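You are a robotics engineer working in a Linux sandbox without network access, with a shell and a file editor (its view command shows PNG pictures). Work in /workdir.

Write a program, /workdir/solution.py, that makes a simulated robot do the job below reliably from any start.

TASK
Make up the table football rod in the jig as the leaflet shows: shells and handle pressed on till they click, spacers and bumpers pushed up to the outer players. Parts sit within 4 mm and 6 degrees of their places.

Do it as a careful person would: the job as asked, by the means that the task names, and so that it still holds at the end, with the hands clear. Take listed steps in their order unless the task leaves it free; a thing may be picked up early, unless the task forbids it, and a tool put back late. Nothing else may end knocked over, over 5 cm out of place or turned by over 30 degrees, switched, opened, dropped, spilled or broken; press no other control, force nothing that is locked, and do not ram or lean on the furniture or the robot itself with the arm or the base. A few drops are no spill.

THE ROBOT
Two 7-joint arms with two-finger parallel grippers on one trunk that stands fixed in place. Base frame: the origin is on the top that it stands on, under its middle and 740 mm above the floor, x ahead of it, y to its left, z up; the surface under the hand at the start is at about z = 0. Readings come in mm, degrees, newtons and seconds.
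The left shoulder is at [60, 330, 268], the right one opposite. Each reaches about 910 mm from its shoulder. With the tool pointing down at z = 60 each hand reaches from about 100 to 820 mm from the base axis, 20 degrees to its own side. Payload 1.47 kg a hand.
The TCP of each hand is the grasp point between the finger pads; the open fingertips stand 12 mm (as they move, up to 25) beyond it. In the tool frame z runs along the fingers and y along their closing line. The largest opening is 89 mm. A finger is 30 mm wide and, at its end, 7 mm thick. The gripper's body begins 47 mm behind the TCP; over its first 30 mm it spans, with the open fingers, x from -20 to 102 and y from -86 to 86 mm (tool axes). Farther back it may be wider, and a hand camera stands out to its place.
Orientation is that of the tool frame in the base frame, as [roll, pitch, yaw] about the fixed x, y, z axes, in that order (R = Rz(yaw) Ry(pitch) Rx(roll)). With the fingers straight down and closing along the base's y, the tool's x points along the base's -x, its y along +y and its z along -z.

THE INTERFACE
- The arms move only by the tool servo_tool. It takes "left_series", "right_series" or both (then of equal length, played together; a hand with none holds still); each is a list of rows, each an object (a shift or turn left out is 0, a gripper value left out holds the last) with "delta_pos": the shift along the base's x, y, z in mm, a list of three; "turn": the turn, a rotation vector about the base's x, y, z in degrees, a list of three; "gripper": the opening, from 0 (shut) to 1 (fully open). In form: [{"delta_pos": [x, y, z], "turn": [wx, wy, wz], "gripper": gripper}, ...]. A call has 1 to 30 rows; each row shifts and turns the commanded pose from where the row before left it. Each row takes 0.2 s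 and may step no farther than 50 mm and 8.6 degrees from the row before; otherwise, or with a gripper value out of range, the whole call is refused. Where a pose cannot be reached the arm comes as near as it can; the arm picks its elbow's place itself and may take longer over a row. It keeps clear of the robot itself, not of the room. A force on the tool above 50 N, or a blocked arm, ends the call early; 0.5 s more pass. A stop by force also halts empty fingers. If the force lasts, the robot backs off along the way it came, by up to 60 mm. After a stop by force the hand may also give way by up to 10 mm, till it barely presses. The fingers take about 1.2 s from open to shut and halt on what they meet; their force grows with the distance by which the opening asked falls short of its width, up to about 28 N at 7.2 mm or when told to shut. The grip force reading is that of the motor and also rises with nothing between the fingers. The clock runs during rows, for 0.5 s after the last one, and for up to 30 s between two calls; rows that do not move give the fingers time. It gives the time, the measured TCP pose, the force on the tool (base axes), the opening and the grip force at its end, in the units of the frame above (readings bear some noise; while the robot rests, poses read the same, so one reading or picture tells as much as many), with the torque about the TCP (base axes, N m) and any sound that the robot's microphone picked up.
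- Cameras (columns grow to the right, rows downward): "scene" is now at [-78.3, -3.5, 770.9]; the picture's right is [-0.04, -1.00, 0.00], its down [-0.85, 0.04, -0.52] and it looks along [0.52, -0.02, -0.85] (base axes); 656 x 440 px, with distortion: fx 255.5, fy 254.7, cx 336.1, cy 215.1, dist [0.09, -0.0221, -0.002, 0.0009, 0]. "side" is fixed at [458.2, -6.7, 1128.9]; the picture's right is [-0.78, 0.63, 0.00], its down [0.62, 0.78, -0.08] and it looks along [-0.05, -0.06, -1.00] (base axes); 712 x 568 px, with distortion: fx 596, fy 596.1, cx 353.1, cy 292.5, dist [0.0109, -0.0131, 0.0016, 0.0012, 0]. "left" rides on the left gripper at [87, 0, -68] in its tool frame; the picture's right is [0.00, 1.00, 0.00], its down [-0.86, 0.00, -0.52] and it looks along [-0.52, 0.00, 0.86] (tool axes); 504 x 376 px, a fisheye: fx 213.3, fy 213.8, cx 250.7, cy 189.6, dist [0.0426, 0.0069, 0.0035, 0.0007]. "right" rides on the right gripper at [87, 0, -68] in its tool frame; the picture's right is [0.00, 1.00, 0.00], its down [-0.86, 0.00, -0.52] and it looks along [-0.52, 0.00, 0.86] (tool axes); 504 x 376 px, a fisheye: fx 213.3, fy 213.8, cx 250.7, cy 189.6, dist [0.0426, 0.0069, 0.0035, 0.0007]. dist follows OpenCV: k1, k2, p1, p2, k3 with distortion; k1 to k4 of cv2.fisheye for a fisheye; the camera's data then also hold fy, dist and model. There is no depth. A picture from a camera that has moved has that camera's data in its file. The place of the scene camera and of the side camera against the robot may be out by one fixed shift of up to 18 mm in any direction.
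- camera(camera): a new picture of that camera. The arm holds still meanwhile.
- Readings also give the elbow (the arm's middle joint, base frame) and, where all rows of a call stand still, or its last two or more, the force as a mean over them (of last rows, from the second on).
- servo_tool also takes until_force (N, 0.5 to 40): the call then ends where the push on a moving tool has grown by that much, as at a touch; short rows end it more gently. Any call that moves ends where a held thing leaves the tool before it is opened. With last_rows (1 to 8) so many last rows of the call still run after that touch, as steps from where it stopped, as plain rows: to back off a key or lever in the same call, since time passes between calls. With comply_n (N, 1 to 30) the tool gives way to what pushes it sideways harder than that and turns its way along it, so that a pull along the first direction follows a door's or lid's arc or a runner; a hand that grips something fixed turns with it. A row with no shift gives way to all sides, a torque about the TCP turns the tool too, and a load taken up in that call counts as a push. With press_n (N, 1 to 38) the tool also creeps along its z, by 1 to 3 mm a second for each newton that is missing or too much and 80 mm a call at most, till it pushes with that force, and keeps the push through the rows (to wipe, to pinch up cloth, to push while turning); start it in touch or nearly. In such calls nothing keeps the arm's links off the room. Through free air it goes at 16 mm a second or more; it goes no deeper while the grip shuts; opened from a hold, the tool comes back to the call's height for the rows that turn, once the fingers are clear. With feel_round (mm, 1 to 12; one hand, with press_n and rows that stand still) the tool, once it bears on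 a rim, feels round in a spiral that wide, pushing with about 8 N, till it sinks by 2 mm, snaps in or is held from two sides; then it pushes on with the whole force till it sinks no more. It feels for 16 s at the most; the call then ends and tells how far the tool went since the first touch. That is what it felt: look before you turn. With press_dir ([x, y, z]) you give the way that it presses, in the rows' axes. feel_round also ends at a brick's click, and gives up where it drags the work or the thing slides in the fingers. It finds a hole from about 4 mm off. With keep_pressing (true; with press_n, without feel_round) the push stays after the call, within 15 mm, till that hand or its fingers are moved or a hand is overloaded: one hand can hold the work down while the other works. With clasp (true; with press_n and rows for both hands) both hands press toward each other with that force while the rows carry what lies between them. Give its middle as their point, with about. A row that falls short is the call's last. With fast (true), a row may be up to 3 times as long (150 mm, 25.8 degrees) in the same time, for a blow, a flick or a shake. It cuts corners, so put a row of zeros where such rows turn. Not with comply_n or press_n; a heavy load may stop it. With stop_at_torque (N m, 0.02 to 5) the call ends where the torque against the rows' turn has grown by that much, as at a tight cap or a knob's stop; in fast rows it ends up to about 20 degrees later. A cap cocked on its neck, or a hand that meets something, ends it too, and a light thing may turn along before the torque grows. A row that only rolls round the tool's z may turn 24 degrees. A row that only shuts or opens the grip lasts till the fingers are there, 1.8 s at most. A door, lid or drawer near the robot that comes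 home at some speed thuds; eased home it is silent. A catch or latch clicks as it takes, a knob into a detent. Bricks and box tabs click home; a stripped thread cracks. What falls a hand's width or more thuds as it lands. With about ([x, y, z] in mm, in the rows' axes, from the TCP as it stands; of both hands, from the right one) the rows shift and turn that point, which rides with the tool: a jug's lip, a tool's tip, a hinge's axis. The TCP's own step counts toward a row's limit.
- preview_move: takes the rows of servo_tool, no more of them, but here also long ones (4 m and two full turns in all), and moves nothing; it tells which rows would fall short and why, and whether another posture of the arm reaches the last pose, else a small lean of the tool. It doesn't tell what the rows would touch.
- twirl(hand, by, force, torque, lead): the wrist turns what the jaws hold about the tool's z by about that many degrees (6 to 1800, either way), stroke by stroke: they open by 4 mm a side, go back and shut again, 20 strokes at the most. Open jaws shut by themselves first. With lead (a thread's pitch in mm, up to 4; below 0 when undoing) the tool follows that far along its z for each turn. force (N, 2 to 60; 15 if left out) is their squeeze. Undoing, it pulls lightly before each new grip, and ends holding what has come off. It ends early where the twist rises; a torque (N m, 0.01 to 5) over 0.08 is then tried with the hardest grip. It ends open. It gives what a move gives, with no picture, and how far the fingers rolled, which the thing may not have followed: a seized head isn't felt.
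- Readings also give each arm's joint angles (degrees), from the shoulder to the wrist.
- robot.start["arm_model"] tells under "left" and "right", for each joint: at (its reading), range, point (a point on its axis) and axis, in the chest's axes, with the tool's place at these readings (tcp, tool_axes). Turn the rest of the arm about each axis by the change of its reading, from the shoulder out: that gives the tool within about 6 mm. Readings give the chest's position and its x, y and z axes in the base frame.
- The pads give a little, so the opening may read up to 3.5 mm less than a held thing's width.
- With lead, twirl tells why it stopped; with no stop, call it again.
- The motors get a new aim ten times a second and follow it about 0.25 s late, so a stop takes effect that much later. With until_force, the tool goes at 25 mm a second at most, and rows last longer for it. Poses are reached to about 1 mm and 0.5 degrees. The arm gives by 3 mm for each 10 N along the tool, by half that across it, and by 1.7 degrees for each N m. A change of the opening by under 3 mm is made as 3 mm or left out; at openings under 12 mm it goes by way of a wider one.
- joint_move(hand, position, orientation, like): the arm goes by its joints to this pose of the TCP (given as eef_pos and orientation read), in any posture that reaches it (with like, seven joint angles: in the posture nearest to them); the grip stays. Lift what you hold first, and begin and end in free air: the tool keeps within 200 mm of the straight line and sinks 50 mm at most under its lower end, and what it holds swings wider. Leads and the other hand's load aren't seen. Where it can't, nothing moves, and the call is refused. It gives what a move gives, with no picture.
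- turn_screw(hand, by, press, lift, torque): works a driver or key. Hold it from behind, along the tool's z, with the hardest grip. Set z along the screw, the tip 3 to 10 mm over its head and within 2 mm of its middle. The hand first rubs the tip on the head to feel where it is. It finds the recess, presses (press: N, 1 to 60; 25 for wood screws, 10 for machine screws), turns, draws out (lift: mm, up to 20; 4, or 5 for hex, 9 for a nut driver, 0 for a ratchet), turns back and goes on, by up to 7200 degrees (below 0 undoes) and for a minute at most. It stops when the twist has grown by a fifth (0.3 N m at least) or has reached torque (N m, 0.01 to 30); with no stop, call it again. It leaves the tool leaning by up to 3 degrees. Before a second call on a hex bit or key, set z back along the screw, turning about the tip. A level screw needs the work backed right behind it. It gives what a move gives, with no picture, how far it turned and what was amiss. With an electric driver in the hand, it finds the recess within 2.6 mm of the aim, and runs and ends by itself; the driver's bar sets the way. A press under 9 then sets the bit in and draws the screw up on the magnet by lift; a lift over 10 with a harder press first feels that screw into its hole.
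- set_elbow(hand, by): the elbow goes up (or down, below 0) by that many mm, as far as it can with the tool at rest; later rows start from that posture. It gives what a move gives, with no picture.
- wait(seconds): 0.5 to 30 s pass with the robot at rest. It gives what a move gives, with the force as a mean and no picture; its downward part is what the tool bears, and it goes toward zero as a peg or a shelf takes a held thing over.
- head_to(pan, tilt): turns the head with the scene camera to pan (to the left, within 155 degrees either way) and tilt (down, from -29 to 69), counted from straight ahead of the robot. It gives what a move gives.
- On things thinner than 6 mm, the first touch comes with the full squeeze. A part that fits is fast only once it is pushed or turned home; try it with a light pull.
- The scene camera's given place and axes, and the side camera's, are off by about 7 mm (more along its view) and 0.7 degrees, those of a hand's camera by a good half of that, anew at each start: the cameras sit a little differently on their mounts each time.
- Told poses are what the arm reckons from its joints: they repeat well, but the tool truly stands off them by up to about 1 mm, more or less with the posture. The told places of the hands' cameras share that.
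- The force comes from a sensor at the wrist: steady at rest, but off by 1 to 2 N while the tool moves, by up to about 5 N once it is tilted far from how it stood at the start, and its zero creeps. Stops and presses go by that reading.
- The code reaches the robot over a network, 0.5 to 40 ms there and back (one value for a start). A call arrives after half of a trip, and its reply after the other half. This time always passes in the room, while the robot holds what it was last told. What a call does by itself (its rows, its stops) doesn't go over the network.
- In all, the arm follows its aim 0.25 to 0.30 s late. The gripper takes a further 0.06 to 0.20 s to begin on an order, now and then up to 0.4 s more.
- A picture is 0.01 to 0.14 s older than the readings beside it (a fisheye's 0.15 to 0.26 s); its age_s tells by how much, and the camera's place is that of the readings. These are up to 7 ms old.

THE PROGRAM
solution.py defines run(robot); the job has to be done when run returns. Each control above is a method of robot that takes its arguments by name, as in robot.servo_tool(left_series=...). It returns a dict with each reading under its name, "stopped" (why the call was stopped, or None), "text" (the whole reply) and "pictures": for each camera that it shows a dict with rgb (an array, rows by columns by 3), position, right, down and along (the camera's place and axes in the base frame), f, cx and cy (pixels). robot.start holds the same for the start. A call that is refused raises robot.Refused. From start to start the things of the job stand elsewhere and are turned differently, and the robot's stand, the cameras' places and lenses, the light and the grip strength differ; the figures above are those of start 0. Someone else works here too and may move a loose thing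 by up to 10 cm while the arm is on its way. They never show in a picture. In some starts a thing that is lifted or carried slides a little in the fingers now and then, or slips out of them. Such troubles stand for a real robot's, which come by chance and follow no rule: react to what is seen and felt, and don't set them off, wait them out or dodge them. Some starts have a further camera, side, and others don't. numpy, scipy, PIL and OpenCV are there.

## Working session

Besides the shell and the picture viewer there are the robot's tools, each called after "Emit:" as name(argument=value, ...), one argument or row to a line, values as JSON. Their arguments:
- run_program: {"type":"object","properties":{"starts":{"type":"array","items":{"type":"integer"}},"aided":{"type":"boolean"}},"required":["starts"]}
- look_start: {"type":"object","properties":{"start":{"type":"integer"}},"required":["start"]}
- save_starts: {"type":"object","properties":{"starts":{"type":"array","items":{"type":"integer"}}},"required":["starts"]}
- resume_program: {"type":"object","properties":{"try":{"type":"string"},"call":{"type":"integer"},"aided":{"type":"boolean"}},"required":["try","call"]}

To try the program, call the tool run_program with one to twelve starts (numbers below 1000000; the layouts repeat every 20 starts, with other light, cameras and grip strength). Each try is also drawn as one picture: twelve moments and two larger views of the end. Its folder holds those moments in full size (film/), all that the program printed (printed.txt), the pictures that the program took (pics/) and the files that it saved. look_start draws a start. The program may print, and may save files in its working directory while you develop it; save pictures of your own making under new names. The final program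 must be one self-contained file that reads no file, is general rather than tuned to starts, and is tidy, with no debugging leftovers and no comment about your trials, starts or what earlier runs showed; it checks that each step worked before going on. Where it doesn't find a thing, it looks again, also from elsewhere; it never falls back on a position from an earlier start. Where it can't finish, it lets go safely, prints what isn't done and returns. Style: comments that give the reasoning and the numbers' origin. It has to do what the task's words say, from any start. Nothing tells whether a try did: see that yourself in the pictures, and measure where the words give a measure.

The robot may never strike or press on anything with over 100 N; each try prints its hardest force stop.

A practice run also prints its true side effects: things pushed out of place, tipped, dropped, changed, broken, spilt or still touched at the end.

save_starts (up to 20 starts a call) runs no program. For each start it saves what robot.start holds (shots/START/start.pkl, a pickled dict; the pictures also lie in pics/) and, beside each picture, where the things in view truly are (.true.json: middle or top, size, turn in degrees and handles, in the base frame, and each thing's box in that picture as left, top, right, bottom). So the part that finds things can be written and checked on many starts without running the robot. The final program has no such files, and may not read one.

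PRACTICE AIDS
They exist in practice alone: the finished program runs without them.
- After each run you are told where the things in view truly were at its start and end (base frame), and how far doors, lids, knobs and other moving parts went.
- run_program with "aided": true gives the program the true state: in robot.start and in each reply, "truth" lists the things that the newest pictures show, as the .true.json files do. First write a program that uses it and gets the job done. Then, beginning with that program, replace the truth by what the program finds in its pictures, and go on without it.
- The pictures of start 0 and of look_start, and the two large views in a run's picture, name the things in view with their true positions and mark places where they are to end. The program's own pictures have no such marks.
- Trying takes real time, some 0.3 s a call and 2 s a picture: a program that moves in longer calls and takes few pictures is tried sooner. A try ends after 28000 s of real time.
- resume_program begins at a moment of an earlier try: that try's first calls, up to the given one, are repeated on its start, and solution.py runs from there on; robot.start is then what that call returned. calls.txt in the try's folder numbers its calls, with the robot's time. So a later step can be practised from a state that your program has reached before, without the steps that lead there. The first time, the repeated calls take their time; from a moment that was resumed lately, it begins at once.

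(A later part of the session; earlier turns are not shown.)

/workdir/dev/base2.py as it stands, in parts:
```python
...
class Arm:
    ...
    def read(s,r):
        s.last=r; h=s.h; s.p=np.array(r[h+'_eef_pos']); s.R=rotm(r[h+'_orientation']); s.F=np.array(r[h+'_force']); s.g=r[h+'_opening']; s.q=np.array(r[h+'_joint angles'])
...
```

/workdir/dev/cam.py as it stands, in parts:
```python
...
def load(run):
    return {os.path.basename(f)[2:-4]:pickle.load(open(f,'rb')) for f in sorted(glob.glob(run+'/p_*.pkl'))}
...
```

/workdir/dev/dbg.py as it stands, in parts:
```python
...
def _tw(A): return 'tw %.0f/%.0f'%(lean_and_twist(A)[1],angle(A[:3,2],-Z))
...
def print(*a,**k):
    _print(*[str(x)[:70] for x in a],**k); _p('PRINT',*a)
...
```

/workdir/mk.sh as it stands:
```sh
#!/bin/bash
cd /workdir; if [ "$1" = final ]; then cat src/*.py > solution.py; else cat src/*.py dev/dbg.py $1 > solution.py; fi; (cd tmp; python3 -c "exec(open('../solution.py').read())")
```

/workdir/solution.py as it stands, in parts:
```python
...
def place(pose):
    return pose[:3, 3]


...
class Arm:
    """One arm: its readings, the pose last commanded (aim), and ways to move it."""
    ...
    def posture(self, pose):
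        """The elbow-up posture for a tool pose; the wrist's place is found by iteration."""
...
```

Emit:
run_program(
  starts=[220,222,224,227,229,231,233,235,236,237],
)

```text
start 220: the program ran to its end; ended at 902 s after 501 calls; force stops 0; side effects: none; picture: runs/041_start220/film.png
truly, at the start (base frame, mm): player back shell middle [306.0, 343.0, 10.0], turned -144.0 degrees; player back shell middle [551.0, 305.0, 10.0], turned 172.0 degrees; player back shell middle [246.0, 196.0, 10.0], turned 16.0 degrees; steel rod middle [366.0, -87.0, 30.0], turned -3.0 degrees; nylon spacer middle [438.0, 7.0, 22.0], turned 90.0 degrees; rubber bumper middle [438.0, -48.0, 25.0], turned 90.0 degrees; nylon spacer middle [436.0, -268.0, 22.0], turned 90.0 degrees; rubber bumper middle [436.0, -323.0, 25.0], turned 90.0 degrees; player front shell middle [251.0, -425.0, 7.0], turned 17.0 degrees; player front shell middle [560.0, -392.0, 7.0], turned -102.0 degrees; player front shell middle [393.0, -526.0, 7.0], turned -180.0 degrees; rod handle middle [437.0, -160.0, 27.0], turned -90.0 degrees; leaflet middle [588.0, -62.0, 133.0], turned -87.0 degrees; grooved batten middle [437.0, -158.0, 6.0], turned -90.0 degrees; rod rest middle [367.0, -85.0, 16.0], turned -93.0 degrees
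truly, at the end (base frame, mm): player back shell middle [240.0, 59.0, 34.0], turned -90.0 degrees; player back shell middle [241.0, -239.0, 34.0], turned -90.0 degrees; player back shell middle [241.0, -89.0, 34.0], turned -90.0 degrees; steel rod middle [256.0, -122.0, 38.0], turned 0.0 degrees; nylon spacer middle [255.0, 82.0, 37.0], turned -180.0 degrees; rubber bumper middle [255.0, 101.0, 37.0], turned 0.0 degrees; nylon spacer middle [256.0, -261.0, 37.0], turned -180.0 degrees; rubber bumper middle [256.0, -280.0, 37.0], turned -180.0 degrees; player front shell middle [240.0, -89.0, 45.0], turned -90.0 degrees; player front shell middle [240.0, 59.0, 45.0], turned -90.0 degrees; player front shell middle [241.0, -239.0, 45.0], turned -90.0 degrees; rod handle middle [256.0, -392.0, 38.0], turned -180.0 degrees
The rod is made up.

start 222: the program ran to its end; ended at 945 s after 521 calls; force stops 0; side effects: none; picture: runs/041_start222/film.png
truly, at the start (base frame, mm): player back shell middle [287.0, 316.0, 10.0], turned -79.0 degrees; player back shell middle [452.0, 284.0, 10.0], turned 36.0 degrees; player back shell middle [160.0, 237.0, 10.0], turned -100.0 degrees; steel rod middle [331.0, -19.0, 30.0], turned 1.0 degrees; nylon spacer middle [428.0, 123.0, 22.0], turned 90.0 degrees; rubber bumper middle [427.0, 68.0, 25.0], turned 90.0 degrees; nylon spacer middle [427.0, -152.0, 22.0], turned 90.0 degrees; rubber bumper middle [427.0, -207.0, 25.0], turned 90.0 degrees; player front shell middle [419.0, -409.0, 7.0], turned -38.0 degrees; player front shell middle [225.0, -324.0, 7.0], turned 157.0 degrees; player front shell middle [249.0, -593.0, 7.0], turned 84.0 degrees; rod handle middle [427.0, -44.0, 27.0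], turned -90.0 degrees; leaflet middle [577.0, -30.0, 133.0], turned -94.0 degrees; grooved batten middle [427.0, -42.0, 6.0], turned -90.0 degrees; rod rest middle [331.0, -17.0, 16.0], turned -89.0 degrees
truly, at the end (base frame, mm): player back shell middle [190.0, 109.0, 34.0], turned -90.0 degrees; player back shell middle [190.0, -189.0, 34.0], turned -90.0 degrees; player back shell middle [190.0, -40.0, 34.0], turned -90.0 degrees; steel rod middle [205.0, -73.0, 38.0], turned 0.0 degrees; nylon spacer middle [205.0, 132.0, 37.0], turned -180.0 degrees; rubber bumper middle [205.0, 151.0, 37.0], turned 180.0 degrees; nylon spacer middle [205.0, -211.0, 37.0], turned -180.0 degrees; rubber bumper middle [205.0, -230.0, 37.0], turned -180.0 degrees; player front shell middle [189.0, 109.0, 45.0], turned -90.0 degrees; player front shell middle [190.0, -189.0, 45.0], turned -90.0 degrees; player front shell middle [190.0, -40.0, 45.0], turned -90.0 degrees; rod handle middle [205.0, -343.0, 38.0], turned -180.0 degrees
The rod is made up.

start 224: the program ran to its end; ended at 923 s after 518 calls; force stops 0; side effects: none; picture: runs/041_start224/film.png
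truly, at the start (base frame, mm): player back shell middle [519.0, 152.0, 10.0], turned 57.0 degrees; player back shell middle [338.0, 237.0, 10.0], turned 91.0 degrees; player back shell middle [480.0, 273.0, 10.0], turned -84.0 degrees; steel rod middle [355.0, -118.0, 30.0], turned -1.0 degrees; nylon spacer middle [448.0, 58.0, 22.0], turned 92.0 degrees; rubber bumper middle [451.0, 3.0, 25.0], turned 92.0 degrees; nylon spacer middle [459.0, -217.0, 22.0], turned 92.0 degrees; rubber bumper middle [461.0, -272.0, 25.0], turned 92.0 degrees; player front shell middle [266.0, -510.0, 7.0], turned -71.0 degrees; player front shell middle [340.0, -342.0, 7.0], turned -154.0 degrees; player front shell middle [444.0, -572.0, 7.0], turned -123.0 degrees; rod handle middle [455.0, -109.0, 27.0], turned -88.0 degrees; leaflet middle [619.0, -200.0, 133.0], turned -84.0 degrees; grooved batten middle [455.0, -107.0, 6.0], turned -88.0 degrees; rod rest middle [356.0, -115.0, 16.0], turned -91.0 degrees
truly, at the end (base frame, mm): player back shell middle [240.0, -239.0, 34.0], turned -90.0 degrees; player back shell middle [240.0, 59.0, 34.0], turned -90.0 degrees; player back shell middle [240.0, -89.0, 34.0], turned -90.0 degrees; steel rod middle [255.0, -122.0, 38.0], turned 0.0 degrees; nylon spacer middle [255.0, 82.0, 37.0], turned 0.0 degrees; rubber bumper middle [255.0, 101.0, 37.0], turned 0.0 degrees; nylon spacer middle [255.0, -261.0, 37.0], turned 180.0 degrees; rubber bumper middle [255.0, -280.0, 37.0], turned 180.0 degrees; player front shell middle [240.0, -239.0, 45.0], turned -90.0 degrees; player front shell middle [240.0, -89.0, 45.0], turned -90.0 degrees; player front shell middle [240.0, 59.0, 45.0], turned -90.0 degrees; rod handle middle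 [255.0, -392.0, 38.0], turned 180.0 degrees
Setback: a back shell does not lie where it did.
The rod is made up.

start 227: the program ran to its end; ended at 887 s after 502 calls; force stops 0; side effects: none; picture: runs/041_start227/film.png
truly, at the start (base frame, mm): player back shell middle [450.0, 331.0, 10.0], turned -87.0 degrees; player back shell middle [315.0, 190.0, 10.0], turned -89.0 degrees; player back shell middle [194.0, 330.0, 10.0], turned 64.0 degrees; steel rod middle [357.0, -169.0, 30.0], turned 0.0 degrees; nylon spacer middle [420.0, 6.0, 22.0], turned 90.0 degrees; rubber bumper middle [419.0, -49.0, 25.0], turned 90.0 degrees; nylon spacer middle [418.0, -269.0, 22.0], turned 90.0 degrees; rubber bumper middle [418.0, -324.0, 25.0], turned 90.0 degrees; player front shell middle [419.0, -443.0, 7.0], turned -134.0 degrees; player front shell middle [343.0, -643.0, 7.0], turned -142.0 degrees; player front shell middle [292.0, -462.0, 7.0], turned -116.0 degrees; rod handle middle [419.0, -161.0, 27.0], turned -90.0 degrees; grooved batten middle [419.0, -159.0, 6.0], turned -90.0 degrees; leaflet middle [610.0, -233.0, 133.0], turned -95.0 degrees; rod rest middle [357.0, -166.0, 16.0], turned -90.0 degrees
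truly, at the end (base frame, mm): player back shell middle [241.0, -239.0, 34.0], turned -90.0 degrees; player back shell middle [240.0, 59.0, 34.0], turned -90.0 degrees; player back shell middle [240.0, -89.0, 34.0], turned -90.0 degrees; steel rod middle [255.0, -122.0, 38.0], turned 0.0 degrees; nylon spacer middle [255.0, 82.0, 37.0], turned -180.0 degrees; rubber bumper middle [255.0, 101.0, 37.0], turned -180.0 degrees; nylon spacer middle [256.0, -261.0, 37.0], turned 180.0 degrees; rubber bumper middle [255.0, -280.0, 37.0], turned 180.0 degrees; player front shell middle [240.0, 59.0, 45.0], turned -90.0 degrees; player front shell middle [240.0, -89.0, 45.0], turned -90.0 degrees; player front shell middle [241.0, -239.0, 45.0], turned -90.0 degrees; rod handle middle [256.0, -392.0, 38.0], turned 180.0 degrees
The rod is made up.

start 229: the program ran to its end; ended at 1247 s after 668 calls; force stops 0; side effects: none; picture: runs/041_start229/film.png
truly, at the start (base frame, mm): player back shell middle [410.0, 282.0, 10.0], turned -102.0 degrees; player back shell middle [427.0, 176.0, 10.0], turned -80.0 degrees; player back shell middle [245.0, 143.0, 10.0], turned 136.0 degrees; steel rod middle [373.0, -172.0, 30.0], turned 0.0 degrees; nylon spacer middle [482.0, 27.0, 22.0], turned 88.0 degrees; rubber bumper middle [480.0, -28.0, 25.0], turned 88.0 degrees; nylon spacer middle [471.0, -248.0, 22.0], turned 88.0 degrees; rubber bumper middle [468.0, -303.0, 25.0], turned 88.0 degrees; player front shell middle [275.0, -535.0, 7.0], turned -117.0 degrees; player front shell middle [317.0, -394.0, 7.0], turned 111.0 degrees; player front shell middle [499.0, -636.0, 7.0], turned 60.0 degrees; rod handle middle [475.0, -140.0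, 27.0], turned -92.0 degrees; leaflet middle [639.0, -227.0, 133.0], turned -95.0 degrees; rod rest middle [373.0, -170.0, 16.0], turned -90.0 degrees; grooved batten middle [475.0, -138.0, 6.0], turned -92.0 degrees
truly, at the end (base frame, mm): player back shell middle [240.0, -139.0, 34.0], turned -90.0 degrees; player back shell middle [240.0, -289.0, 34.0], turned -90.0 degrees; player back shell middle [240.0, 9.0, 34.0], turned -90.0 degrees; steel rod middle [255.0, -171.0, 38.0], turned 0.0 degrees; nylon spacer middle [255.0, 32.0, 37.0], turned 0.0 degrees; rubber bumper middle [255.0, 51.0, 37.0], turned -180.0 degrees; nylon spacer middle [255.0, -311.0, 37.0], turned 180.0 degrees; rubber bumper middle [255.0, -330.0, 37.0], turned 180.0 degrees; player front shell middle [240.0, -289.0, 45.0], turned -90.0 degrees; player front shell middle [240.0, -139.0, 45.0], turned -90.0 degrees; player front shell middle [240.0, 9.0, 45.0], turned -90.0 degrees; rod handle middle [256.0, -442.0, 38.0], turned 180.0 degrees
Setback: stopped in row 18 (left hand): the held thing left the tool; the commanded pose is now the measured one.
Setback: stopped in row 5 (left hand): the held thing left the tool; the commanded pose is now the measured one.
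Setback: stopped in row 5 (left hand): the held thing left the tool; the commanded pose is now the measured one.
Setback: stopped in row 16 (left hand): the held thing left the tool; the commanded pose is now the measured one.
Setback: a spacer does not lie where it did.
The rod is made up.

start 231: the program ran to its end; ended at 997 s after 553 calls; force stops 0; side effects: none; picture: runs/041_start231/film.png
truly, at the start (base frame, mm): player back shell middle [403.0, 352.0, 10.0], turned 0.0 degrees; player back shell middle [219.0, 186.0, 10.0], turned -36.0 degrees; player back shell middle [477.0, 184.0, 10.0], turned -97.0 degrees; steel rod middle [352.0, -82.0, 30.0], turned -1.0 degrees; nylon spacer middle [448.0, 52.0, 22.0], turned 86.0 degrees; rubber bumper middle [444.0, -3.0, 25.0], turned 86.0 degrees; nylon spacer middle [429.0, -222.0, 22.0], turned 86.0 degrees; rubber bumper middle [425.0, -277.0, 25.0], turned 86.0 degrees; player front shell middle [181.0, -397.0, 7.0], turned 133.0 degrees; player front shell middle [454.0, -506.0, 7.0], turned -89.0 degrees; player front shell middle [437.0, -591.0, 7.0], turned -88.0 degrees; rod handle middle [437.0, -114.0, 27.0], turned -94.0 degrees; leaflet middle [634.0, -234.0, 133.0], turned -96.0 degrees; grooved batten middle [437.0, -112.0, 6.0], turned -94.0 degrees; rod rest middle [353.0, -79.0, 16.0], turned -91.0 degrees
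truly, at the end (base frame, mm): player back shell middle [241.0, 59.0, 34.0], turned -90.0 degrees; player back shell middle [241.0, -90.0, 34.0], turned -90.0 degrees; player back shell middle [240.0, -239.0, 34.0], turned -90.0 degrees; steel rod middle [255.0, -122.0, 38.0], turned 0.0 degrees; nylon spacer middle [256.0, 82.0, 37.0], turned 0.0 degrees; rubber bumper middle [256.0, 101.0, 37.0], turned 0.0 degrees; nylon spacer middle [254.0, -261.0, 37.0], turned 180.0 degrees; rubber bumper middle [254.0, -280.0, 37.0], turned 180.0 degrees; player front shell middle [240.0, -239.0, 45.0], turned -90.0 degrees; player front shell middle [241.0, 59.0, 45.0], turned -90.0 degrees; player front shell middle [240.0, -89.0, 45.0], turned -90.0 degrees; rod handle middle [254.0, -392.0, 38.0], turned 180.0 degrees
Setback: stopped in row 5 (left hand): the held thing left the tool; the commanded pose is now the measured one.
The rod is made up.

start 233: the program ran to its end; ended at 926 s after 512 calls; force stops 0; side effects: none; picture: runs/041_start233/film.png
truly, at the start (base frame, mm): player back shell middle [338.0, 488.0, 10.0], turned -103.0 degrees; player back shell middle [236.0, 391.0, 10.0], turned -73.0 degrees; player back shell middle [351.0, 233.0, 10.0], turned 79.0 degrees; steel rod middle [350.0, -77.0, 30.0], turned -2.0 degrees; nylon spacer middle [439.0, 147.0, 22.0], turned 87.0 degrees; rubber bumper middle [436.0, 92.0, 25.0], turned 87.0 degrees; nylon spacer middle [425.0, -128.0, 22.0], turned 87.0 degrees; rubber bumper middle [423.0, -182.0, 25.0], turned 87.0 degrees; player front shell middle [452.0, -276.0, 7.0], turned 100.0 degrees; player front shell middle [252.0, -453.0, 7.0], turned 94.0 degrees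; player front shell middle [416.0, -444.0, 7.0], turned -171.0 degrees; rod handle middle [431.0, -20.0, 27.0], turned -93.0 degrees; leaflet middle [628.0, 10.0, 133.0], turned -98.0 degrees; grooved batten middle [431.0, -18.0, 6.0], turned -93.0 degrees; rod rest middle [350.0, -74.0, 16.0], turned -92.0 degrees
truly, at the end (base frame, mm): player back shell middle [240.0, 10.0, 34.0], turned -90.0 degrees; player back shell middle [241.0, 159.0, 34.0], turned -90.0 degrees; player back shell middle [240.0, -139.0, 34.0], turned -90.0 degrees; steel rod middle [255.0, -22.0, 38.0], turned 0.0 degrees; nylon spacer middle [255.0, 182.0, 37.0], turned -180.0 degrees; rubber bumper middle [255.0, 201.0, 37.0], turned -180.0 degrees; nylon spacer middle [255.0, -161.0, 37.0], turned 180.0 degrees; rubber bumper middle [255.0, -180.0, 37.0], turned 180.0 degrees; player front shell middle [240.0, 159.0, 45.0], turned -90.0 degrees; player front shell middle [240.0, -139.0, 45.0], turned -90.0 degrees; player front shell middle [240.0, 10.0, 45.0], turned -90.0 degrees; rod handle middle [255.0, -292.0, 38.0], turned 180.0 degrees
The rod is made up.

start 235: the program ran to its end; ended at 985 s after 536 calls; force stops 0; side effects: none; picture: runs/041_start235/film.png
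truly, at the start (base frame, mm): player back shell middle [361.0, 347.0, 10.0], turned 42.0 degrees; player back shell middle [351.0, 143.0, 10.0], turned 55.0 degrees; player back shell middle [259.0, 414.0, 10.0], turned 15.0 degrees; steel rod middle [245.0, -68.0, 30.0], turned 0.0 degrees; nylon spacer middle [324.0, -9.0, 22.0], turned 90.0 degrees; rubber bumper middle [323.0, -64.0, 25.0], turned 90.0 degrees; nylon spacer middle [321.0, -284.0, 22.0], turned 90.0 degrees; rubber bumper middle [321.0, -339.0, 25.0], turned 90.0 degrees; player front shell middle [196.0, -340.0, 7.0], turned -31.0 degrees; player front shell middle [476.0, -490.0, 7.0], turned 28.0 degrees; player front shell middle [152.0, -479.0, 7.0], turned 35.0 degrees; rod handle middle [322.0, -176.0, 27.0], turned -90.0 degrees; leaflet middle [535.0, -97.0, 133.0], turned -88.0 degrees; rod rest middle [246.0, -65.0, 16.0], turned -90.0 degrees; grooved batten middle [322.0, -174.0, 6.0], turned -90.0 degrees
truly, at the end (base frame, mm): player back shell middle [140.0, 109.0, 34.0], turned -90.0 degrees; player back shell middle [140.0, -39.0, 34.0], turned -90.0 degrees; player back shell middle [141.0, -189.0, 34.0], turned -90.0 degrees; steel rod middle [155.0, -72.0, 38.0], turned 0.0 degrees; nylon spacer middle [154.0, 132.0, 37.0], turned -180.0 degrees; rubber bumper middle [154.0, 151.0, 37.0], turned -180.0 degrees; nylon spacer middle [155.0, -211.0, 37.0], turned -180.0 degrees; rubber bumper middle [155.0, -230.0, 37.0], turned -180.0 degrees; player front shell middle [140.0, -189.0, 45.0], turned -90.0 degrees; player front shell middle [140.0, -39.0, 45.0], turned -90.0 degrees; player front shell middle [139.0, 109.0, 45.0], turned -90.0 degrees; rod handle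 middle [156.0, -342.0, 38.0], turned -180.0 degrees
The rod is made up.

start 236: the program ran to its end; ended at 1158 s after 659 calls; force stops 0; side effects: none; picture: runs/041_start236/film.png
truly, at the start (base frame, mm): player back shell middle [394.0, 198.0, 10.0], turned 26.0 degrees; player back shell middle [208.0, 387.0, 10.0], turned 157.0 degrees; player back shell middle [235.0, 242.0, 10.0], turned -96.0 degrees; steel rod middle [273.0, -109.0, 30.0], turned 3.0 degrees; nylon spacer middle [342.0, 42.0, 22.0], turned 94.0 degrees; rubber bumper middle [346.0, -13.0, 25.0], turned 94.0 degrees; nylon spacer middle [361.0, -233.0, 22.0], turned 94.0 degrees; rubber bumper middle [364.0, -288.0, 25.0], turned 94.0 degrees; player front shell middle [274.0, -396.0, 7.0], turned 55.0 degrees; player front shell middle [435.0, -424.0, 7.0], turned 55.0 degrees; player front shell middle [390.0, -592.0, 7.0], turned -151.0 degrees; rod handle middle [353.0, -125.0, 27.0], turned -86.0 degrees; leaflet middle [529.0, -124.0, 133.0], turned -92.0 degrees; grooved batten middle [353.0, -123.0, 6.0], turned -86.0 degrees; rod rest middle [273.0, -107.0, 16.0], turned -87.0 degrees
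truly, at the end (base frame, mm): player back shell middle [140.0, -39.0, 34.0], turned -90.0 degrees; player back shell middle [141.0, -189.0, 34.0], turned -90.0 degrees; player back shell middle [140.0, 109.0, 34.0], turned -90.0 degrees; steel rod middle [155.0, -72.0, 38.0], turned 0.0 degrees; nylon spacer middle [154.0, 132.0, 37.0], turned -180.0 degrees; rubber bumper middle [154.0, 151.0, 37.0], turned -180.0 degrees; nylon spacer middle [155.0, -211.0, 37.0], turned -180.0 degrees; rubber bumper middle [155.0, -230.0, 37.0], turned -180.0 degrees; player front shell middle [139.0, 109.0, 45.0], turned -90.0 degrees; player front shell middle [140.0, -189.0, 45.0], turned -90.0 degrees; player front shell middle [139.0, -39.0, 45.0], turned -90.0 degrees; rod handle middle [156.0, -342.0, 38.0], turned -180.0 degrees
Setback: a front shell does not lie where it did.
The rod is made up.

start 237: the program ran to its end; ended at 1896 s after 1341 calls; force stops 0; side effects: pressed on shed walls with the arm or base; picture: runs/041_start237/film.png
truly, at the start (base frame, mm): player back shell middle [152.0, 583.0, 10.0], turned 112.0 degrees; player back shell middle [263.0, 477.0, 10.0], turned -164.0 degrees; player back shell middle [407.0, 533.0, 10.0], turned 84.0 degrees; steel rod middle [374.0, 133.0, 30.0], turned -2.0 degrees; nylon spacer middle [457.0, 349.0, 22.0], turned 90.0 degrees; rubber bumper middle [457.0, 294.0, 25.0], turned 90.0 degrees; nylon spacer middle [458.0, 74.0, 22.0], turned 90.0 degrees; rubber bumper middle [458.0, 19.0, 25.0], turned 90.0 degrees; player front shell middle [344.0, -393.0, 7.0], turned 65.0 degrees; player front shell middle [397.0, -185.0, 7.0], turned 12.0 degrees; player front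 shell middle [224.0, -236.0, 7.0], turned -140.0 degrees; rod handle middle [457.0, 182.0, 27.0], turned -90.0 degrees; leaflet middle [630.0, 161.0, 133.0], turned -84.0 degrees; rod rest middle [374.0, 135.0, 16.0], turned -92.0 degrees; grooved batten middle [457.0, 184.0, 6.0], turned -90.0 degrees
truly, at the end (base frame, mm): player back shell middle [240.0, 211.0, 34.0], turned -90.0 degrees; player back shell middle [240.0, 359.0, 34.0], turned -90.0 degrees; player back shell middle [240.0, 61.0, 34.0], turned -90.0 degrees; steel rod middle [255.0, 178.0, 38.0], turned 0.0 degrees; nylon spacer middle [255.0, 382.0, 37.0], turned -180.0 degrees; rubber bumper middle [255.0, 401.0, 37.0], turned 180.0 degrees; nylon spacer middle [255.0, 39.0, 37.0], turned 0.0 degrees; rubber bumper middle [255.0, 20.0, 37.0], turned 0.0 degrees; player front shell middle [240.0, 61.0, 45.0], turned -90.0 degrees; player front shell middle [240.0, 211.0, 45.0], turned -90.0 degrees; player front shell middle [240.0, 359.0, 45.0], turned -90.0 degrees; rod handle middle [255.0, -92.0, 38.0], turned 0.0 degrees
Setback: a back shell does not lie where it did.
Setback: stopped in row 2 (right hand): the arm was blocked (forearm on something outside); the commanded pose is now the measured one.
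Setback: stopped in row 2 (right hand): the arm was blocked (forearm on something outside); the commanded pose is now the measured one.
Setback: stopped in row 2 (right hand): the arm was blocked (forearm on something outside); the commanded pose is now the measured one.
Setback: stopped in row 5 (right hand): the held thing left the tool; the commanded pose is now the measured one.
Setback: stopped in row 5 (right hand): the held thing left the tool; the commanded pose is now the measured one.
The rod is made up.
```

```bash
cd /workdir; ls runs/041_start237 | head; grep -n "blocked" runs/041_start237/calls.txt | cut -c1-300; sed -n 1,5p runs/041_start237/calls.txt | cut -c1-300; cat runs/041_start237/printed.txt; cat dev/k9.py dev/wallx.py
```

```text
calls.txt
film
film.png
pics
printed.txt
solution.py
1 1.1 s wait
2 2.1 s wait
3 3.4 s servo_tool
4 4.8 s servo_tool
5 6.7 s servo_tool
Setback: a back shell does not lie where it did.
Setback: stopped in row 2 (right hand): the arm was blocked (forearm on something outside); the commanded pose is now the measured one.
Setback: stopped in row 2 (right hand): the arm was blocked (forearm on something outside); the commanded pose is now the measured one.
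Setback: stopped in row 2 (right hand): the arm was blocked (forearm on something outside); the commanded pose is now the measured one.
Setback: stopped in row 5 (right hand): the held thing left the tool; the commanded pose is now the measured one.
Setback: stopped in row 5 (right hand): the held thing left the tool; the commanded pose is now the measured one.
The rod is made up.
import pickle,glob,sys
exec(open('../solution.py').read().split('# ---- practice only')[0])
np.set_printoptions(precision=0,suppress=True,linewidth=200)
for f in sorted(glob.glob('../runs/%s/v_*.pkl'%sys.argv[1]))[:int(sys.argv[2]) if len(sys.argv)>2 else 30]:
    d=pickle.load(open(f,'rb'))
    print(f[-7:-4],'c',d['call'],d['hand'],place(d['pose']),'tw %.0f'%lean_and_twist(d['pose'])[1],np.array(d['joints']))

def _run(robot):
    job=Job(robot); job.bench.jig=flat(190,210,0,0); l,r=job.arms
    def say(t): _p(t,place(r.pose),'elbow',np.array(r.reply['right_elbow']),'model',r.posture(r.pose).elbow,'q',np.array(r.joints))
    say('start')
    goal=tool_pose([440,-330,330],0)
    for pose in job.bench.route(r,goal)[:-1]:
        try: r.move(pose)
        except Trouble as t: say('STOP'); break
        say('')
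```

View /workdir/runs/041_start237/film.png

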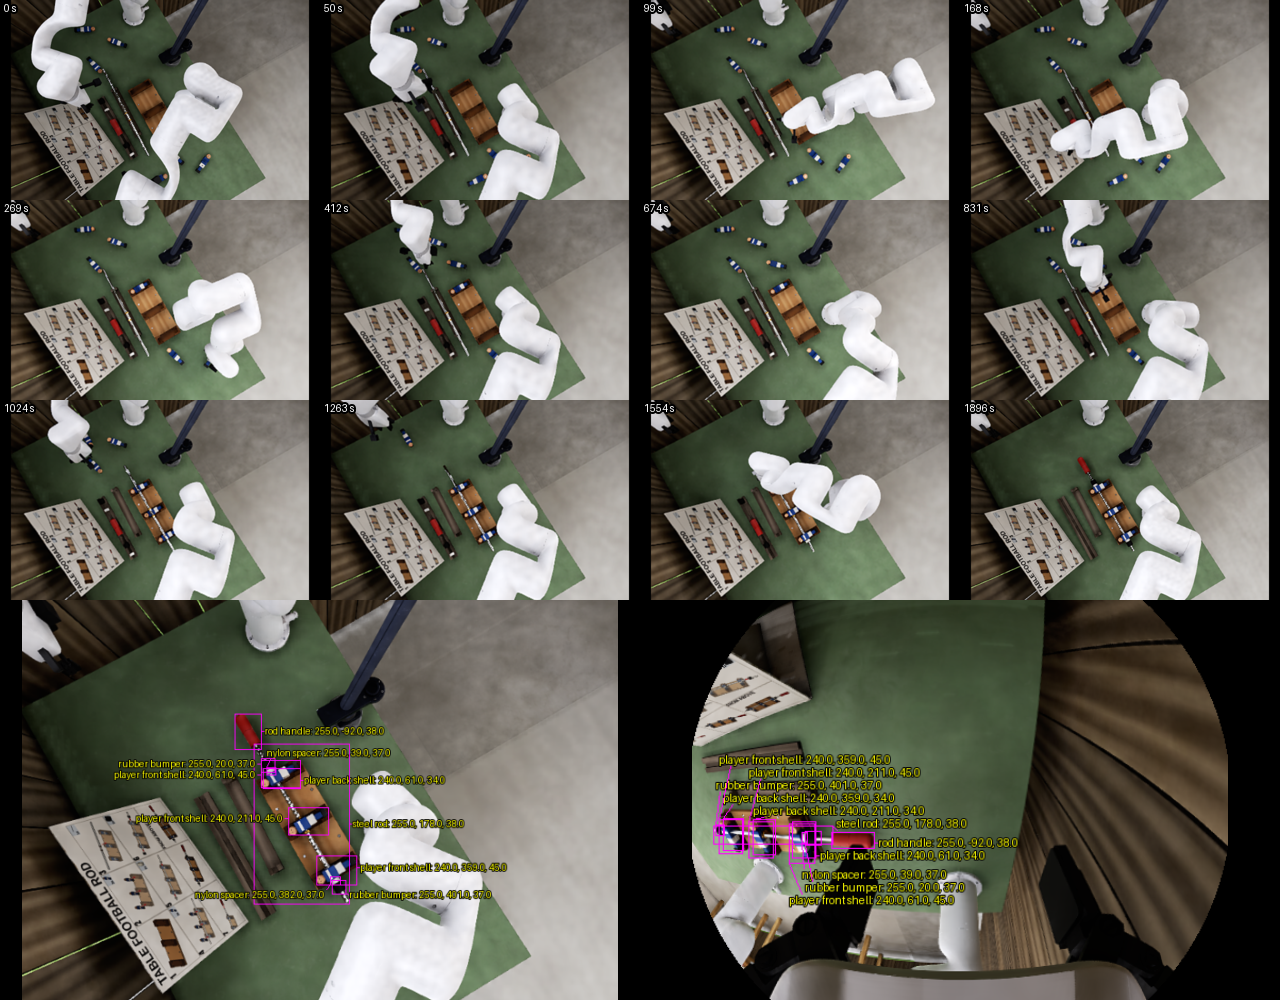

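```bash
cd /workdir/runs/041_start237; ls pics | wc -l; ls pics | sed -n 1,8p; python3 - <<'EOF'
import json,glob,re
import numpy as np
fs=sorted(glob.glob('pics/*.json'))
print(open(fs[10]).read()[:600])
for f in fs[:110]:
    d=json.load(open(f))
    print(f[5:-5],np.round(d.get('position'),0),np.round(d.get('along'),2),d.get('clock'))
EOF
grep -n "camera\|joint_move" calls.txt | cut -d: -f2 | awk '{printf "%s@%s:%s ", $1,$2,substr($4,1,1)}' | cut -c1-3500
```

```text
216
000_left.json
000_left.png
000_right.json
000_right.png
000_scene.json
000_scene.png
000_side.json
000_side.png
{"position": [398.8, -241.0, 355.4], "right": [1.0, -0.0018, 0.0013], "down": [-0.0022, -0.8995, 0.4367], "along": [0.0004, -0.4367, -0.8995], "f": 213.3, "cx": 250.7, "cy": 189.6, "fy": 213.8, "dist": [0.0426, 0.0069, 0.0035, 0.0007], "model": "fisheye", "age_s": 0.252}
000_left [355. 453. 373.] [ 0.52 -0.   -0.86] None
000_right [375.  17. 329.] [ 0.52  0.   -0.86] None
000_scene [ 224.  287. 1173.] [-0.06 -0.09 -0.99] None
000_side [-340.  985. 1037.] [ 0.43 -0.54 -0.72] None
019_left [400. 184. 368.] [ 0.    0.28 -0.96] None
022_left [402. -36. 368.] [-0.    0.28 -0.96] None
026_right [ 399. -183.  367.] [ 0.   -0.28 -0.96] None
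028_right [399.  37. 368.] [ 0.   -0.28 -0.96] None
035_right [399. 244. 368.] [ 0.   -0.28 -0.96] None
041_right [399.  -5. 368.] [ 0.   -0.28 -0.96] None
049_right [ 399. -241.  355.] [ 0.   -0.44 -0.9 ] None
062_left [401. 113. 368.] [ 0.    0.28 -0.96] None
065_left [400. 363. 368.] [ 0.    0.28 -0.96] None
068_left [401. 599. 356.] [-0.    0.44 -0.9 ] None
071_left [252. 130. 218.] [ 0.01  0.52 -0.85] None
074_left [252.  90. 148.] [ 0.01  0.52 -0.85] None
078_left [351. 188. 233.] [-0.69  0.21 -0.69] None
082_left [336. 193. 168.] [-0.49  0.14 -0.86] None
087_left [297. 331. 148.] [-0.27 -0.44 -0.86] None
089_left [299. 291. 219.] [-0.27 -0.44 -0.86] None
1006_right [ 357. -279.  136.] [ 0.   -0.52 -0.86] None
101_right [327. 155. 218.] [-0.4   0.33 -0.85] None
1031_right [ 296. -282.  178.] [ 0.37 -0.37 -0.85] None
1041_right [ 445. -343.  179.] [-0.52 -0.   -0.86] None
1050_right [ 297. -404.  178.] [ 0.37  0.36 -0.86] None
1068_right [ 358. -278.  136.] [-0.04 -0.51 -0.86] None
106_right [326. 115. 147.] [-0.4   0.33 -0.86] None
1082_right [306.  60. 164.] [-0.52  0.   -0.85] None
1090_right [326.  60. 178.] [-0.52  0.   -0.85] None
1101_right [177.  -2. 178.] [ 0.37  0.37 -0.85] None
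111_right [341. 268. 233.] [-0.59 -0.42 -0.69] None
1141_left [456. 262. 147.] [ 0.    0.52 -0.86] None
1149_left [273. 374. 149.] [-0.14  0.52 -0.84] None
116_right [328. 261. 169.] [-0.42 -0.3  -0.86] None
1177_right [456. 160. 148.] [ 0.   -0.51 -0.86] None
1186_right [253. -20. 153.] [ 0.01 -0.51 -0.86] None
1215_left [457. 210. 147.] [-0.01  0.51 -0.86] None
1223_left [274. 383. 146.] [-0.15  0.51 -0.84] None
123_right [228. 330. 148.] [ 0.19 -0.48 -0.86] None
1251_right [456. 105. 148.] [ 0.   -0.52 -0.85] None
1260_right [252. -26. 148.] [-0.   -0.52 -0.85] None
126_right [228. 291. 218.] [ 0.19 -0.48 -0.86] None
1294_right [456. 268. 147.] [ 0.01 -0.51 -0.86] None
1309_right [254. -62. 149.] [-0.   -0.51 -0.86] None
1340_right [254. 297. 178.] [-0.   -0.52 -0.86] None
1345_right [316. 149. 178.] [-0.37  0.37 -0.85] None
1370_left [256. 125. 179.] [-0.    0.51 -0.86] None
1373_left [316. 273. 178.] [-0.36 -0.36 -0.86] None
1375_left [301. 271. 178.] [-0.36 -0.36 -0.86] None
1379_left [153. 210. 178.] [ 0.51 -0.   -0.86] None
1381_left [336. 266. 144.] [-0.55  0.55 -0.63] None
1383_left [240. 495. 144.] [ 0.   -0.78 -0.63] None
1386_left [240. 148. 178.] [ 0.   -0.52 -0.85] None
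1388_left [301.  -1. 178.] [-0.37  0.37 -0.86] None
138_left [456.  96. 145.] [ 0.01  0.78 -0.63] None
140_left [543. 231. 178.] [-0.51  0.   -0.86] None
143_left [396. 292. 178.] [ 0.36 -0.36 -0.86] None
150_left [309. 546. 136.] [ 0.51 -0.07 -0.86] None
158_left [340.  60. 150.] [-0.51  0.   -0.86] None
173_left [326.  60. 178.] [-0.52  0.   -0.86] None
176_left [178.  -0. 177.] [ 0.37  0.36 -0.85] None
185_left [ 60. 546. 136.] [ 0.48  0.19 -0.86] None
195_left [240. 584. 178.] [-0.52 -0.   -0.86] None
197_left [152. 718. 144.] [-0.   -0.78 -0.63] None
200_left [ 66. 584. 178.] [ 0.52 -0.   -0.86] None
205_left [  9. 541. 136.] [ 0.47  0.21 -0.86] None
214_left [480.  82. 310.] [-0.52 -0.86  0.  ] None
362_left [105. -68. 178.] [ 0.51 -0.   -0.86] None
364_left [ 190. -202.  145.] [ 0.    0.78 -0.63] None
366_left [278. -68. 178.] [-0.52  0.   -0.86] None
383_right [ 266. -133.  141.] [-0.4   0.33 -0.85] None
465_left [105. -67. 177.] [ 0.52 -0.   -0.86] None
468_left [ 193. -203.  145.] [ 0.    0.78 -0.63] None
470_left [279. -68. 179.] [-0.51 -0.   -0.86] None
500_right [140. -16. 142.] [ 0.36 -0.37 -0.86] None
571_left [105. -68. 177.] [ 0.52  0.   -0.86] None
573_left [278. -68. 177.] [-0.52  0.   -0.86] None
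575_left [191.  67. 144.] [ 0.   -0.78 -0.63] None
580_left [ 260. -142.  139.] [-0.34  0.4  -0.85] None
591_left [480.  82. 310.] [-0.52 -0.86 -0.  ] None
681_right [300.  -1. 178.] [-0.37  0.37 -0.86] None
689_right [238. 146. 178.] [ 0.   -0.52 -0.86] None
708_left [ 261. -139.  136.] [-0.36  0.36 -0.86] None
719_left [339. 211. 150.] [-0.51  0.   -0.86] None
731_left [327. 212. 177.] [-0.52 -0.01 -0.85] None
734_left [179. 148. 177.] [ 0.36  0.37 -0.86] None
741_left [293. 366. 119.] [-0.17  0.66 -0.73] None
748_left [356. 362. 134.] [-0.69 -0.01 -0.73] None
755_left [375. 360. 144.] [-0.78 -0.   -0.63] None
758_left [240. 495. 143.] [ 0.   -0.78 -0.62] None
770_right [ 411. -421.  137.] [-0.47  0.21 -0.86] None
798_left [369.  33. 148.] [ 0.01  0.52 -0.85] None
811_left [255. 124. 177.] [ 0.    0.52 -0.85] None
814_left [317. 272. 177.] [-0.37 -0.36 -0.86] None
829_right [ 384. -121.  136.] [ 0.09 -0.51 -0.86] None
856_right [ 334. -124.  179.] [ 0.36 -0.37 -0.86] None
866_right [ 482. -184.  177.] [-0.52 -0.   -0.85] None
873_right [ 395. -319.  144.] [ 0.    0.78 -0.63] None
882_right [254. 124. 178.] [ 0.    0.52 -0.86] None
889_right [192. 271. 179.] [ 0.37 -0.36 -0.86] None
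898_right [ 389. -121.  136.] [ 0.07 -0.51 -0.86] None
910_right [305. 210. 163.] [-0.52  0.   -0.86] None
919_right [325. 210. 178.] [-0.52 -0.   -0.86] None
927_right [177. 149. 179.] [ 0.37  0.37 -0.86] None
957_left [ 279. -297.  119.] [-0.43  0.53 -0.73] None
965_left [320. 360. 147.] [-0.69  0.01 -0.73] None
972_left [376. 361. 144.] [-0.78 -0.   -0.63] None
975_left [240. 495. 145.] [ 0.   -0.78 -0.63] None
8@9.6:j 15@28.3:c 17@30.8:c 20@37.5:c 22@40.0:c 28@48.6:c 33@53.6:c 40@60.2:c 50@72.8:c 53@76.4:c 55@79.0:c 57@85.7:c 60@88.0:c 63@92.0:c 67@95.6:c 71@100.6:c 73@102.0:c 83@116.8:c 87@120.1:c 92@125.8:c 96@129.3:c 102@136.4:c 105@138.7:c 115@160.3:c 117@163.8:c 119@168.2:c 125@177.1:c 132@190.0:c 145@210.2:c 148@215.6:c 156@230.7:c 165@248.5:c 167@251.9:c 169@255.3:c 174@266.4:c 182@281.3:c 192@292.3:j 197@297.2:j 202@301.9:j 207@306.6:j 212@312.0:j 225@332.8:j 230@338.3:j 235@343.9:j 240@349.4:j 245@354.7:j 251@362.2:j 256@367.8:j 261@372.6:j 266@377.2:j 271@381.6:j 276@386.1:j 282@391.8:j 294@407.0:j 301@413.7:j 309@421.2:j 321@438.5:c 323@442.0:c 325@445.4:c 341@469.9:c 354@485.3:j 359@490.1:j 366@497.3:j 371@502.2:j 376@507.2:j 381@511.7:j 386@516.1:j 394@524.3:j 406@539.9:j 420@557.9:c 423@562.3:c 425@565.8:c 439@588.6:j 449@598.5:j 454@602.7:c 466@616.9:j 471@621.4:j 476@626.9:j 481@631.9:j 496@648.5:j 522@682.8:c 524@688.5:c 526@691.9:c 531@704.1:c 539@718.0:j 541@719.0:c 553@732.3:j 558@737.7:j 572@759.7:j 577@765.3:j 582@770.9:j 587@776.4:j 592@782.8:j 597@787.5:j 602@793.0:j 609@799.6:j 615@805.4:j 629@822.9:c 636@831.2:c 644@840.9:j 655@854.5:c 665@868.2:c 673@882.9:j 676@885.8:c 679@891.4:c 686@898.2:c 693@908.7:c 700@919.7:c 702@923.1:c 714@939.5:c 741@980.5:c 754@1001.8:c 757@1007.5:c 771@1025.3:c 798@1058.3:c 808@1068.9:c 815@1076.3:c 823@1089.3:c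 830@1100.6:c 839@1112.7:c 851@1128.6:c 859@1140.1:c 867@1152.3:c 896@1200.3:c 904@1214.0:c 911@1224.5:c 914@1229.1:c 938@1266.2:j 944@1271.5:c 969@1302.5:c 979@1313.1:c 988@1323.3:c 1005@1344.7:c 1019@1361.1:c 1027@1372.6:c 1038@1386.5:c 1043@1395.4:j 1077@1451.8:c 1085@1462.5:c 1112@1508.4:c 1121@1520.8:c 1149@1582.8:c 1157@1594.0:c 1184@1638.2:c 1193@1650.0:c 1227@1712.8:c 1237@1727.3:j 1241@1730.6:c 1272@1780.7:c 1277@1787.6:c 1283@1798.2:j 1301@1822.5:c 1304@1828.0:c 1306@1829.1:c 1310@1837.6:c 1312@1842.4:c 1314@1847.0:c 1317@1851.7:c 1319@1856.1:c 
```

```bash
cd /workdir; cat dev/dbg.py; cat lg.sh
```

```text
# ---- practice only: logging
import pickle as _pk, time as _t, sys as _sys
np.set_printoptions(precision=1,suppress=True,linewidth=200)
_n=[0]; _log=open('log.txt','w'); _calls=[0]; _clock=[0]; _truth=[[]]
def _p(*a): _print('c%d %.0fs'%(_calls[0],_clock[0]),*a,file=_log,flush=True)
def _d(a,b):
    r=inv(a)@b; return np.r_[place(r),Rotation.from_matrix(r[:3,:3]).as_rotvec(degrees=True)]
_KEY={BACK:'back',FRONT:'front',ROD:'steel',BATTEN:'batten',REST:'rest',LEAFLET:'leaf',SPACER:'spacer',BUMPER:'bumper',HANDLE:'handle'}
def _e(m,p):
    c=carry(p,{ROD:[-32.5,0,0],LEAFLET:[96.5,0,133],BACK:[0,0,9.5],FRONT:[0,0,7.2],BATTEN:[0,0,6],REST:[0,0,16]}.get(m,[0,0,0]))
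    T=[x for x in _truth[0] if _KEY.get(m,'shell') in x['name']]
    if not T: return ''
    x=min(T,key=lambda x:norm(x['centre']-c)); a=wrap(2*(bearing(p[:3,0])-x['yaw']-(0 if m in SLEEVES else 90)))/2
    return 'err %s %.1f tilt %s'%(c-x['centre'],a,x['tilt'])
def _l(self):
    r=self.call('camera',camera=self.name)
    d=dict(pic=r['pictures'][self.name],pose=self.pose,opening=self.opening,mount=self.mount.copy(),truth=r.get('truth'),hand=self.name,joints=self.joints,clock=self.reply['clock'],jig=self.jig,load=self.load and (self.load.model.name,self.load.pose.copy()),call=_calls[0])
    _pk.dump(d,open('v_%03d.pkl'%_n[0],'wb')); _n[0]+=1
    v=View(d['pic'],self.pose,self.opening,self.mount); v.n=_n[0]-1
    return v
Arm.look=_l
_fit=fit; _fits=[]
def fit(model,pose,views,doubt,*a,**k):
    r=_fit(model,pose,views,doubt,*a,**k); who=_sys._getframe(1).f_code.co_name.replace('<genexpr>','locate')
    if who=='reading': return r
    _p('   fit',who,model.name,[v.n for v in views],_d(pose,r[0]),'share %.2f pres %.2f'%(r[1],presence(Thing(model,r[0]),views)),_e(model,r[0]))
    _fits.append((who,model.name,pose,[v.n for v in views],r[0],r[1])); _pk.dump(_fits,open('fits.pkl','wb'))
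    return r
_mo=make_out; _mos=[]
def make_out(model,guess,views,known):
    _mos.append((model.name,guess,[v.n for v in views],[(m.name,p) for m,p in known])); _pk.dump(_mos,open('studies.pkl','wb'))
    r=_mo(model,guess,views,known)
    _p('  STUDY',model.name,[v.n for v in views],place(guess),'->',*(['None',_e(model,guess)] if r is None else [r.model.name[:2],place(r.pose),'up',r.pose[2,:3].round(2),_e(*r)]))
    return r
_feel=Arm.feel
def _f(self,way,force,*a,**k):
    p=place(self.aim).copy(); r=_feel(self,way,force,*a,**k); who=_sys._getframe(1).f_code.co_name.replace('<genexpr>','thread')
    if r or who!='descend': _p('   feel',who,self.name[0],np.array(way),'->',r,'went',place(self.pose)-p,'at',place(self.pose),'F',self.force,'g',self.opening)
    return r
Arm.feel=_f
_note=Arm.note; _jm=open('jm.txt','w')
def _no(self,reply):
    q=getattr(self,'joints',None); _note(self,reply)
    if _sys._getframe(1).f_code.co_name=='swing': _print(_calls[0],self.name,*q,*self.joints,round(norm(reply[self.name+'_elbow']-self.posture(self.pose).elbow)),file=_jm,flush=True)
Arm.note=_no
_sg=Bench.sightings
def _s(self,views):
    o=[]
    for t,s in _sg(self,views):
        o.append('%s%s/%.0f:%.2f'%(t.model.name[:2],place(t.pose)[:2].round(),bearing(t.pose[:3,0]),s)); yield t,s
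    _p('  seen',*[m.name[:3] for m in self.fixtures],*o)
Bench.sightings=_s
_take=Job.take
def _tw(A): return 'tw %.0f/%.0f'%(lean_and_twist(A)[1],angle(A[:3,2],-Z))
def _tk(self,p,*a,**k):
    _p(' TAKE',p.arm.name,p.part.model.name,'cost %.0f'%p.cost,'w',p.hold.width,place(p.source),_tw(p.source@p.hold.tool),*([] if p.target is None else ['->',place(p.target),_tw(p.target@p.hold.tool)]))
    return _take(self,p,*a,**k)
Job.take=_tk
_push=Job.push
def _pu(self,step):
    try: _push(self,step)
    finally: _p(' PUSH',step.name,'short %.1f'%self.short[step],'snapped',step in self.snapped,_tw(self.lower_first()[0].pose),'seat-truth',_e(step.model,self.bench.jig@step.seat))
Job.push=_pu
class _R:
    def __init__(s,r): s._r=r
    def __getattr__(s,n):
        f=getattr(s._r,n)
        if n in('start','Refused'): return f
        def g(**k):
            r=f(**k); _calls[0]+=1; _clock[0]=r.get('clock',_clock[0]); _truth[0]=r.get('truth') or _truth[0]
            x=[l[:230] for l in r['text'].split('\n') if not l.startswith(('clock','left_','right_','chest','head ','left joints','right joints','every row','stops so far')) and 'as was asked' not in l]
            if x and n not in('camera','set_elbow'): _p('      !',n,*x,*([k['press_n']] if 'press_n' in k else []))
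            if r.get('stopped') and 'left the tool' in r['stopped']: _p('      openings',r['left_opening'],r['right_opening'])
            return r
        return g
_run=run; _print=print
def print(*a,**k):
    _print(*[str(x)[:70] for x in a],**k); _p('PRINT',*a)
def run(robot):
    t=_t.time()
    try: _run(_R(robot))
    except Exception as e:
        import traceback; _p(traceback.format_exc()); print('CRASH',e)
    _p('END real %.0f cpu %.0f'%(_t.time()-t,_t.process_time()))
_dr=Bench.drags
def _drags(self,arms,part):
    for p in _dr(self,arms,part):
        _p(' DRAG?',p.arm.name,part.model.name,place(part.pose),'cost %.0f'%p.cost,'at',place(p.source),'way',place(p.target)-place(p.source),_tw(p.source@p.hold.tool)); yield p
Bench.drags=_drags
#!/bin/bash
# lg.sh run [width] -> filtered log (long tap series cut to 2)
sed -E 's/stops so far: [0-9]+, the hardest at [0-9]+ N ?//; s/; the commanded pose is now the measured one//' runs/$1/log.txt | grep -vE '! (servo_tool|joint_move|set_elbow|wait) *$' | sed -E 's/ +/ /g; s/\[ /[/g; s/ \]/]/g; s/-0\. /0 /g; s/([0-9])\.([] ])/\1\2/g; s/^(c[0-9]+) [0-9]+s/\1/; s/ shell//' | awk '/feel (lay|thread)/{n++; if(n>2){last=$0; next}} !/feel (lay|thread)/{if(n>2)print "  ..." n " " last; n=0} {print}' | cut -c1-${2:-150}
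```

```bash
cd /workdir; cat > dev/elb.py <<'EOF'

# log the right elbow after every call; stop early
_el=open('elbow.txt','w'); _note2=Arm.note; _STOP=345
class _Stop(Exception): pass
def _no2(self,reply):
    _note2(self,reply)
    if self.name=='right':
        f=_sys._getframe(1); w=[]
        while f and len(w)<5: w.append(f.f_code.co_name); f=f.f_back
        p=self.posture(self.pose)
        _print(_calls[0],'<'.join(w),place(self.pose).round(),_tw(self.pose),'elbow',self.elbow.round(),'model',p.elbow.round(),'q',np.round(self.joints),reply['stopped'] or '',file=_el,flush=True)
    if _calls[0]>_STOP: raise _Stop()
Arm.note=_no2
EOF
./mk.sh dev/elb.py
```

```text
(no output)
```

Emit:
run_program(
  starts=[237],
  aided=true,
)

```text
start 237: the program ran to its end; ended at 532 s after 346 calls; force stops 0; side effects: none; picture: runs/042_start237/film.png
truly, at the start (base frame, mm): player back shell middle [152.0, 583.0, 10.0], turned 112.0 degrees; player back shell middle [263.0, 477.0, 10.0], turned -164.0 degrees; player back shell middle [407.0, 533.0, 10.0], turned 84.0 degrees; steel rod middle [374.0, 133.0, 30.0], turned -2.0 degrees; nylon spacer middle [457.0, 349.0, 22.0], turned 90.0 degrees; rubber bumper middle [457.0, 294.0, 25.0], turned 90.0 degrees; nylon spacer middle [458.0, 74.0, 22.0], turned 90.0 degrees; rubber bumper middle [458.0, 19.0, 25.0], turned 90.0 degrees; player front shell middle [344.0, -393.0, 7.0], turned 65.0 degrees; player front shell middle [397.0, -185.0, 7.0], turned 12.0 degrees; player front shell middle [224.0, -236.0, 7.0], turned -140.0 degrees; rod handle middle [457.0, 182.0, 27.0], turned -90.0 degrees; leaflet middle [630.0, 161.0, 133.0], turned -84.0 degrees; rod rest middle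 [374.0, 135.0, 16.0], turned -92.0 degrees; grooved batten middle [457.0, 184.0, 6.0], turned -90.0 degrees
truly, at the end (base frame, mm): player back shell middle [240.0, 210.0, 34.0], turned -90.0 degrees; player back shell middle [241.0, 360.0, 34.0], turned -90.0 degrees; player back shell middle [240.0, 60.0, 34.0], turned -90.0 degrees; steel rod middle [255.0, 177.0, 38.0], turned 0.0 degrees; nylon spacer middle [457.0, 349.0, 22.0], turned 90.0 degrees; rubber bumper middle [457.0, 294.0, 25.0], turned 90.0 degrees; nylon spacer middle [458.0, 74.0, 22.0], turned 90.0 degrees; rubber bumper middle [458.0, 19.0, 25.0], turned 90.0 degrees; player front shell middle [358.0, -345.0, 7.0], turned 0.0 degrees; player front shell middle [239.0, 210.0, 46.0], turned -90.0 degrees; player front shell middle [224.0, -236.0, 7.0], turned -140.0 degrees; rod handle middle [457.0, 182.0, 27.0], turned -90.0 degrees; rod rest middle [374.0, 135.0, 16.0], turned -92.0 degrees; grooved batten middle [457.0, 184.0, 6.0], turned -90.0 degrees; leaflet middle [630.0, 161.0, 133.0], turned -84.0 degrees
Setback: stopped in row 5 (left hand): the held thing left the tool; t
Setback: a front shell does not lie where it did.
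CRASH
```

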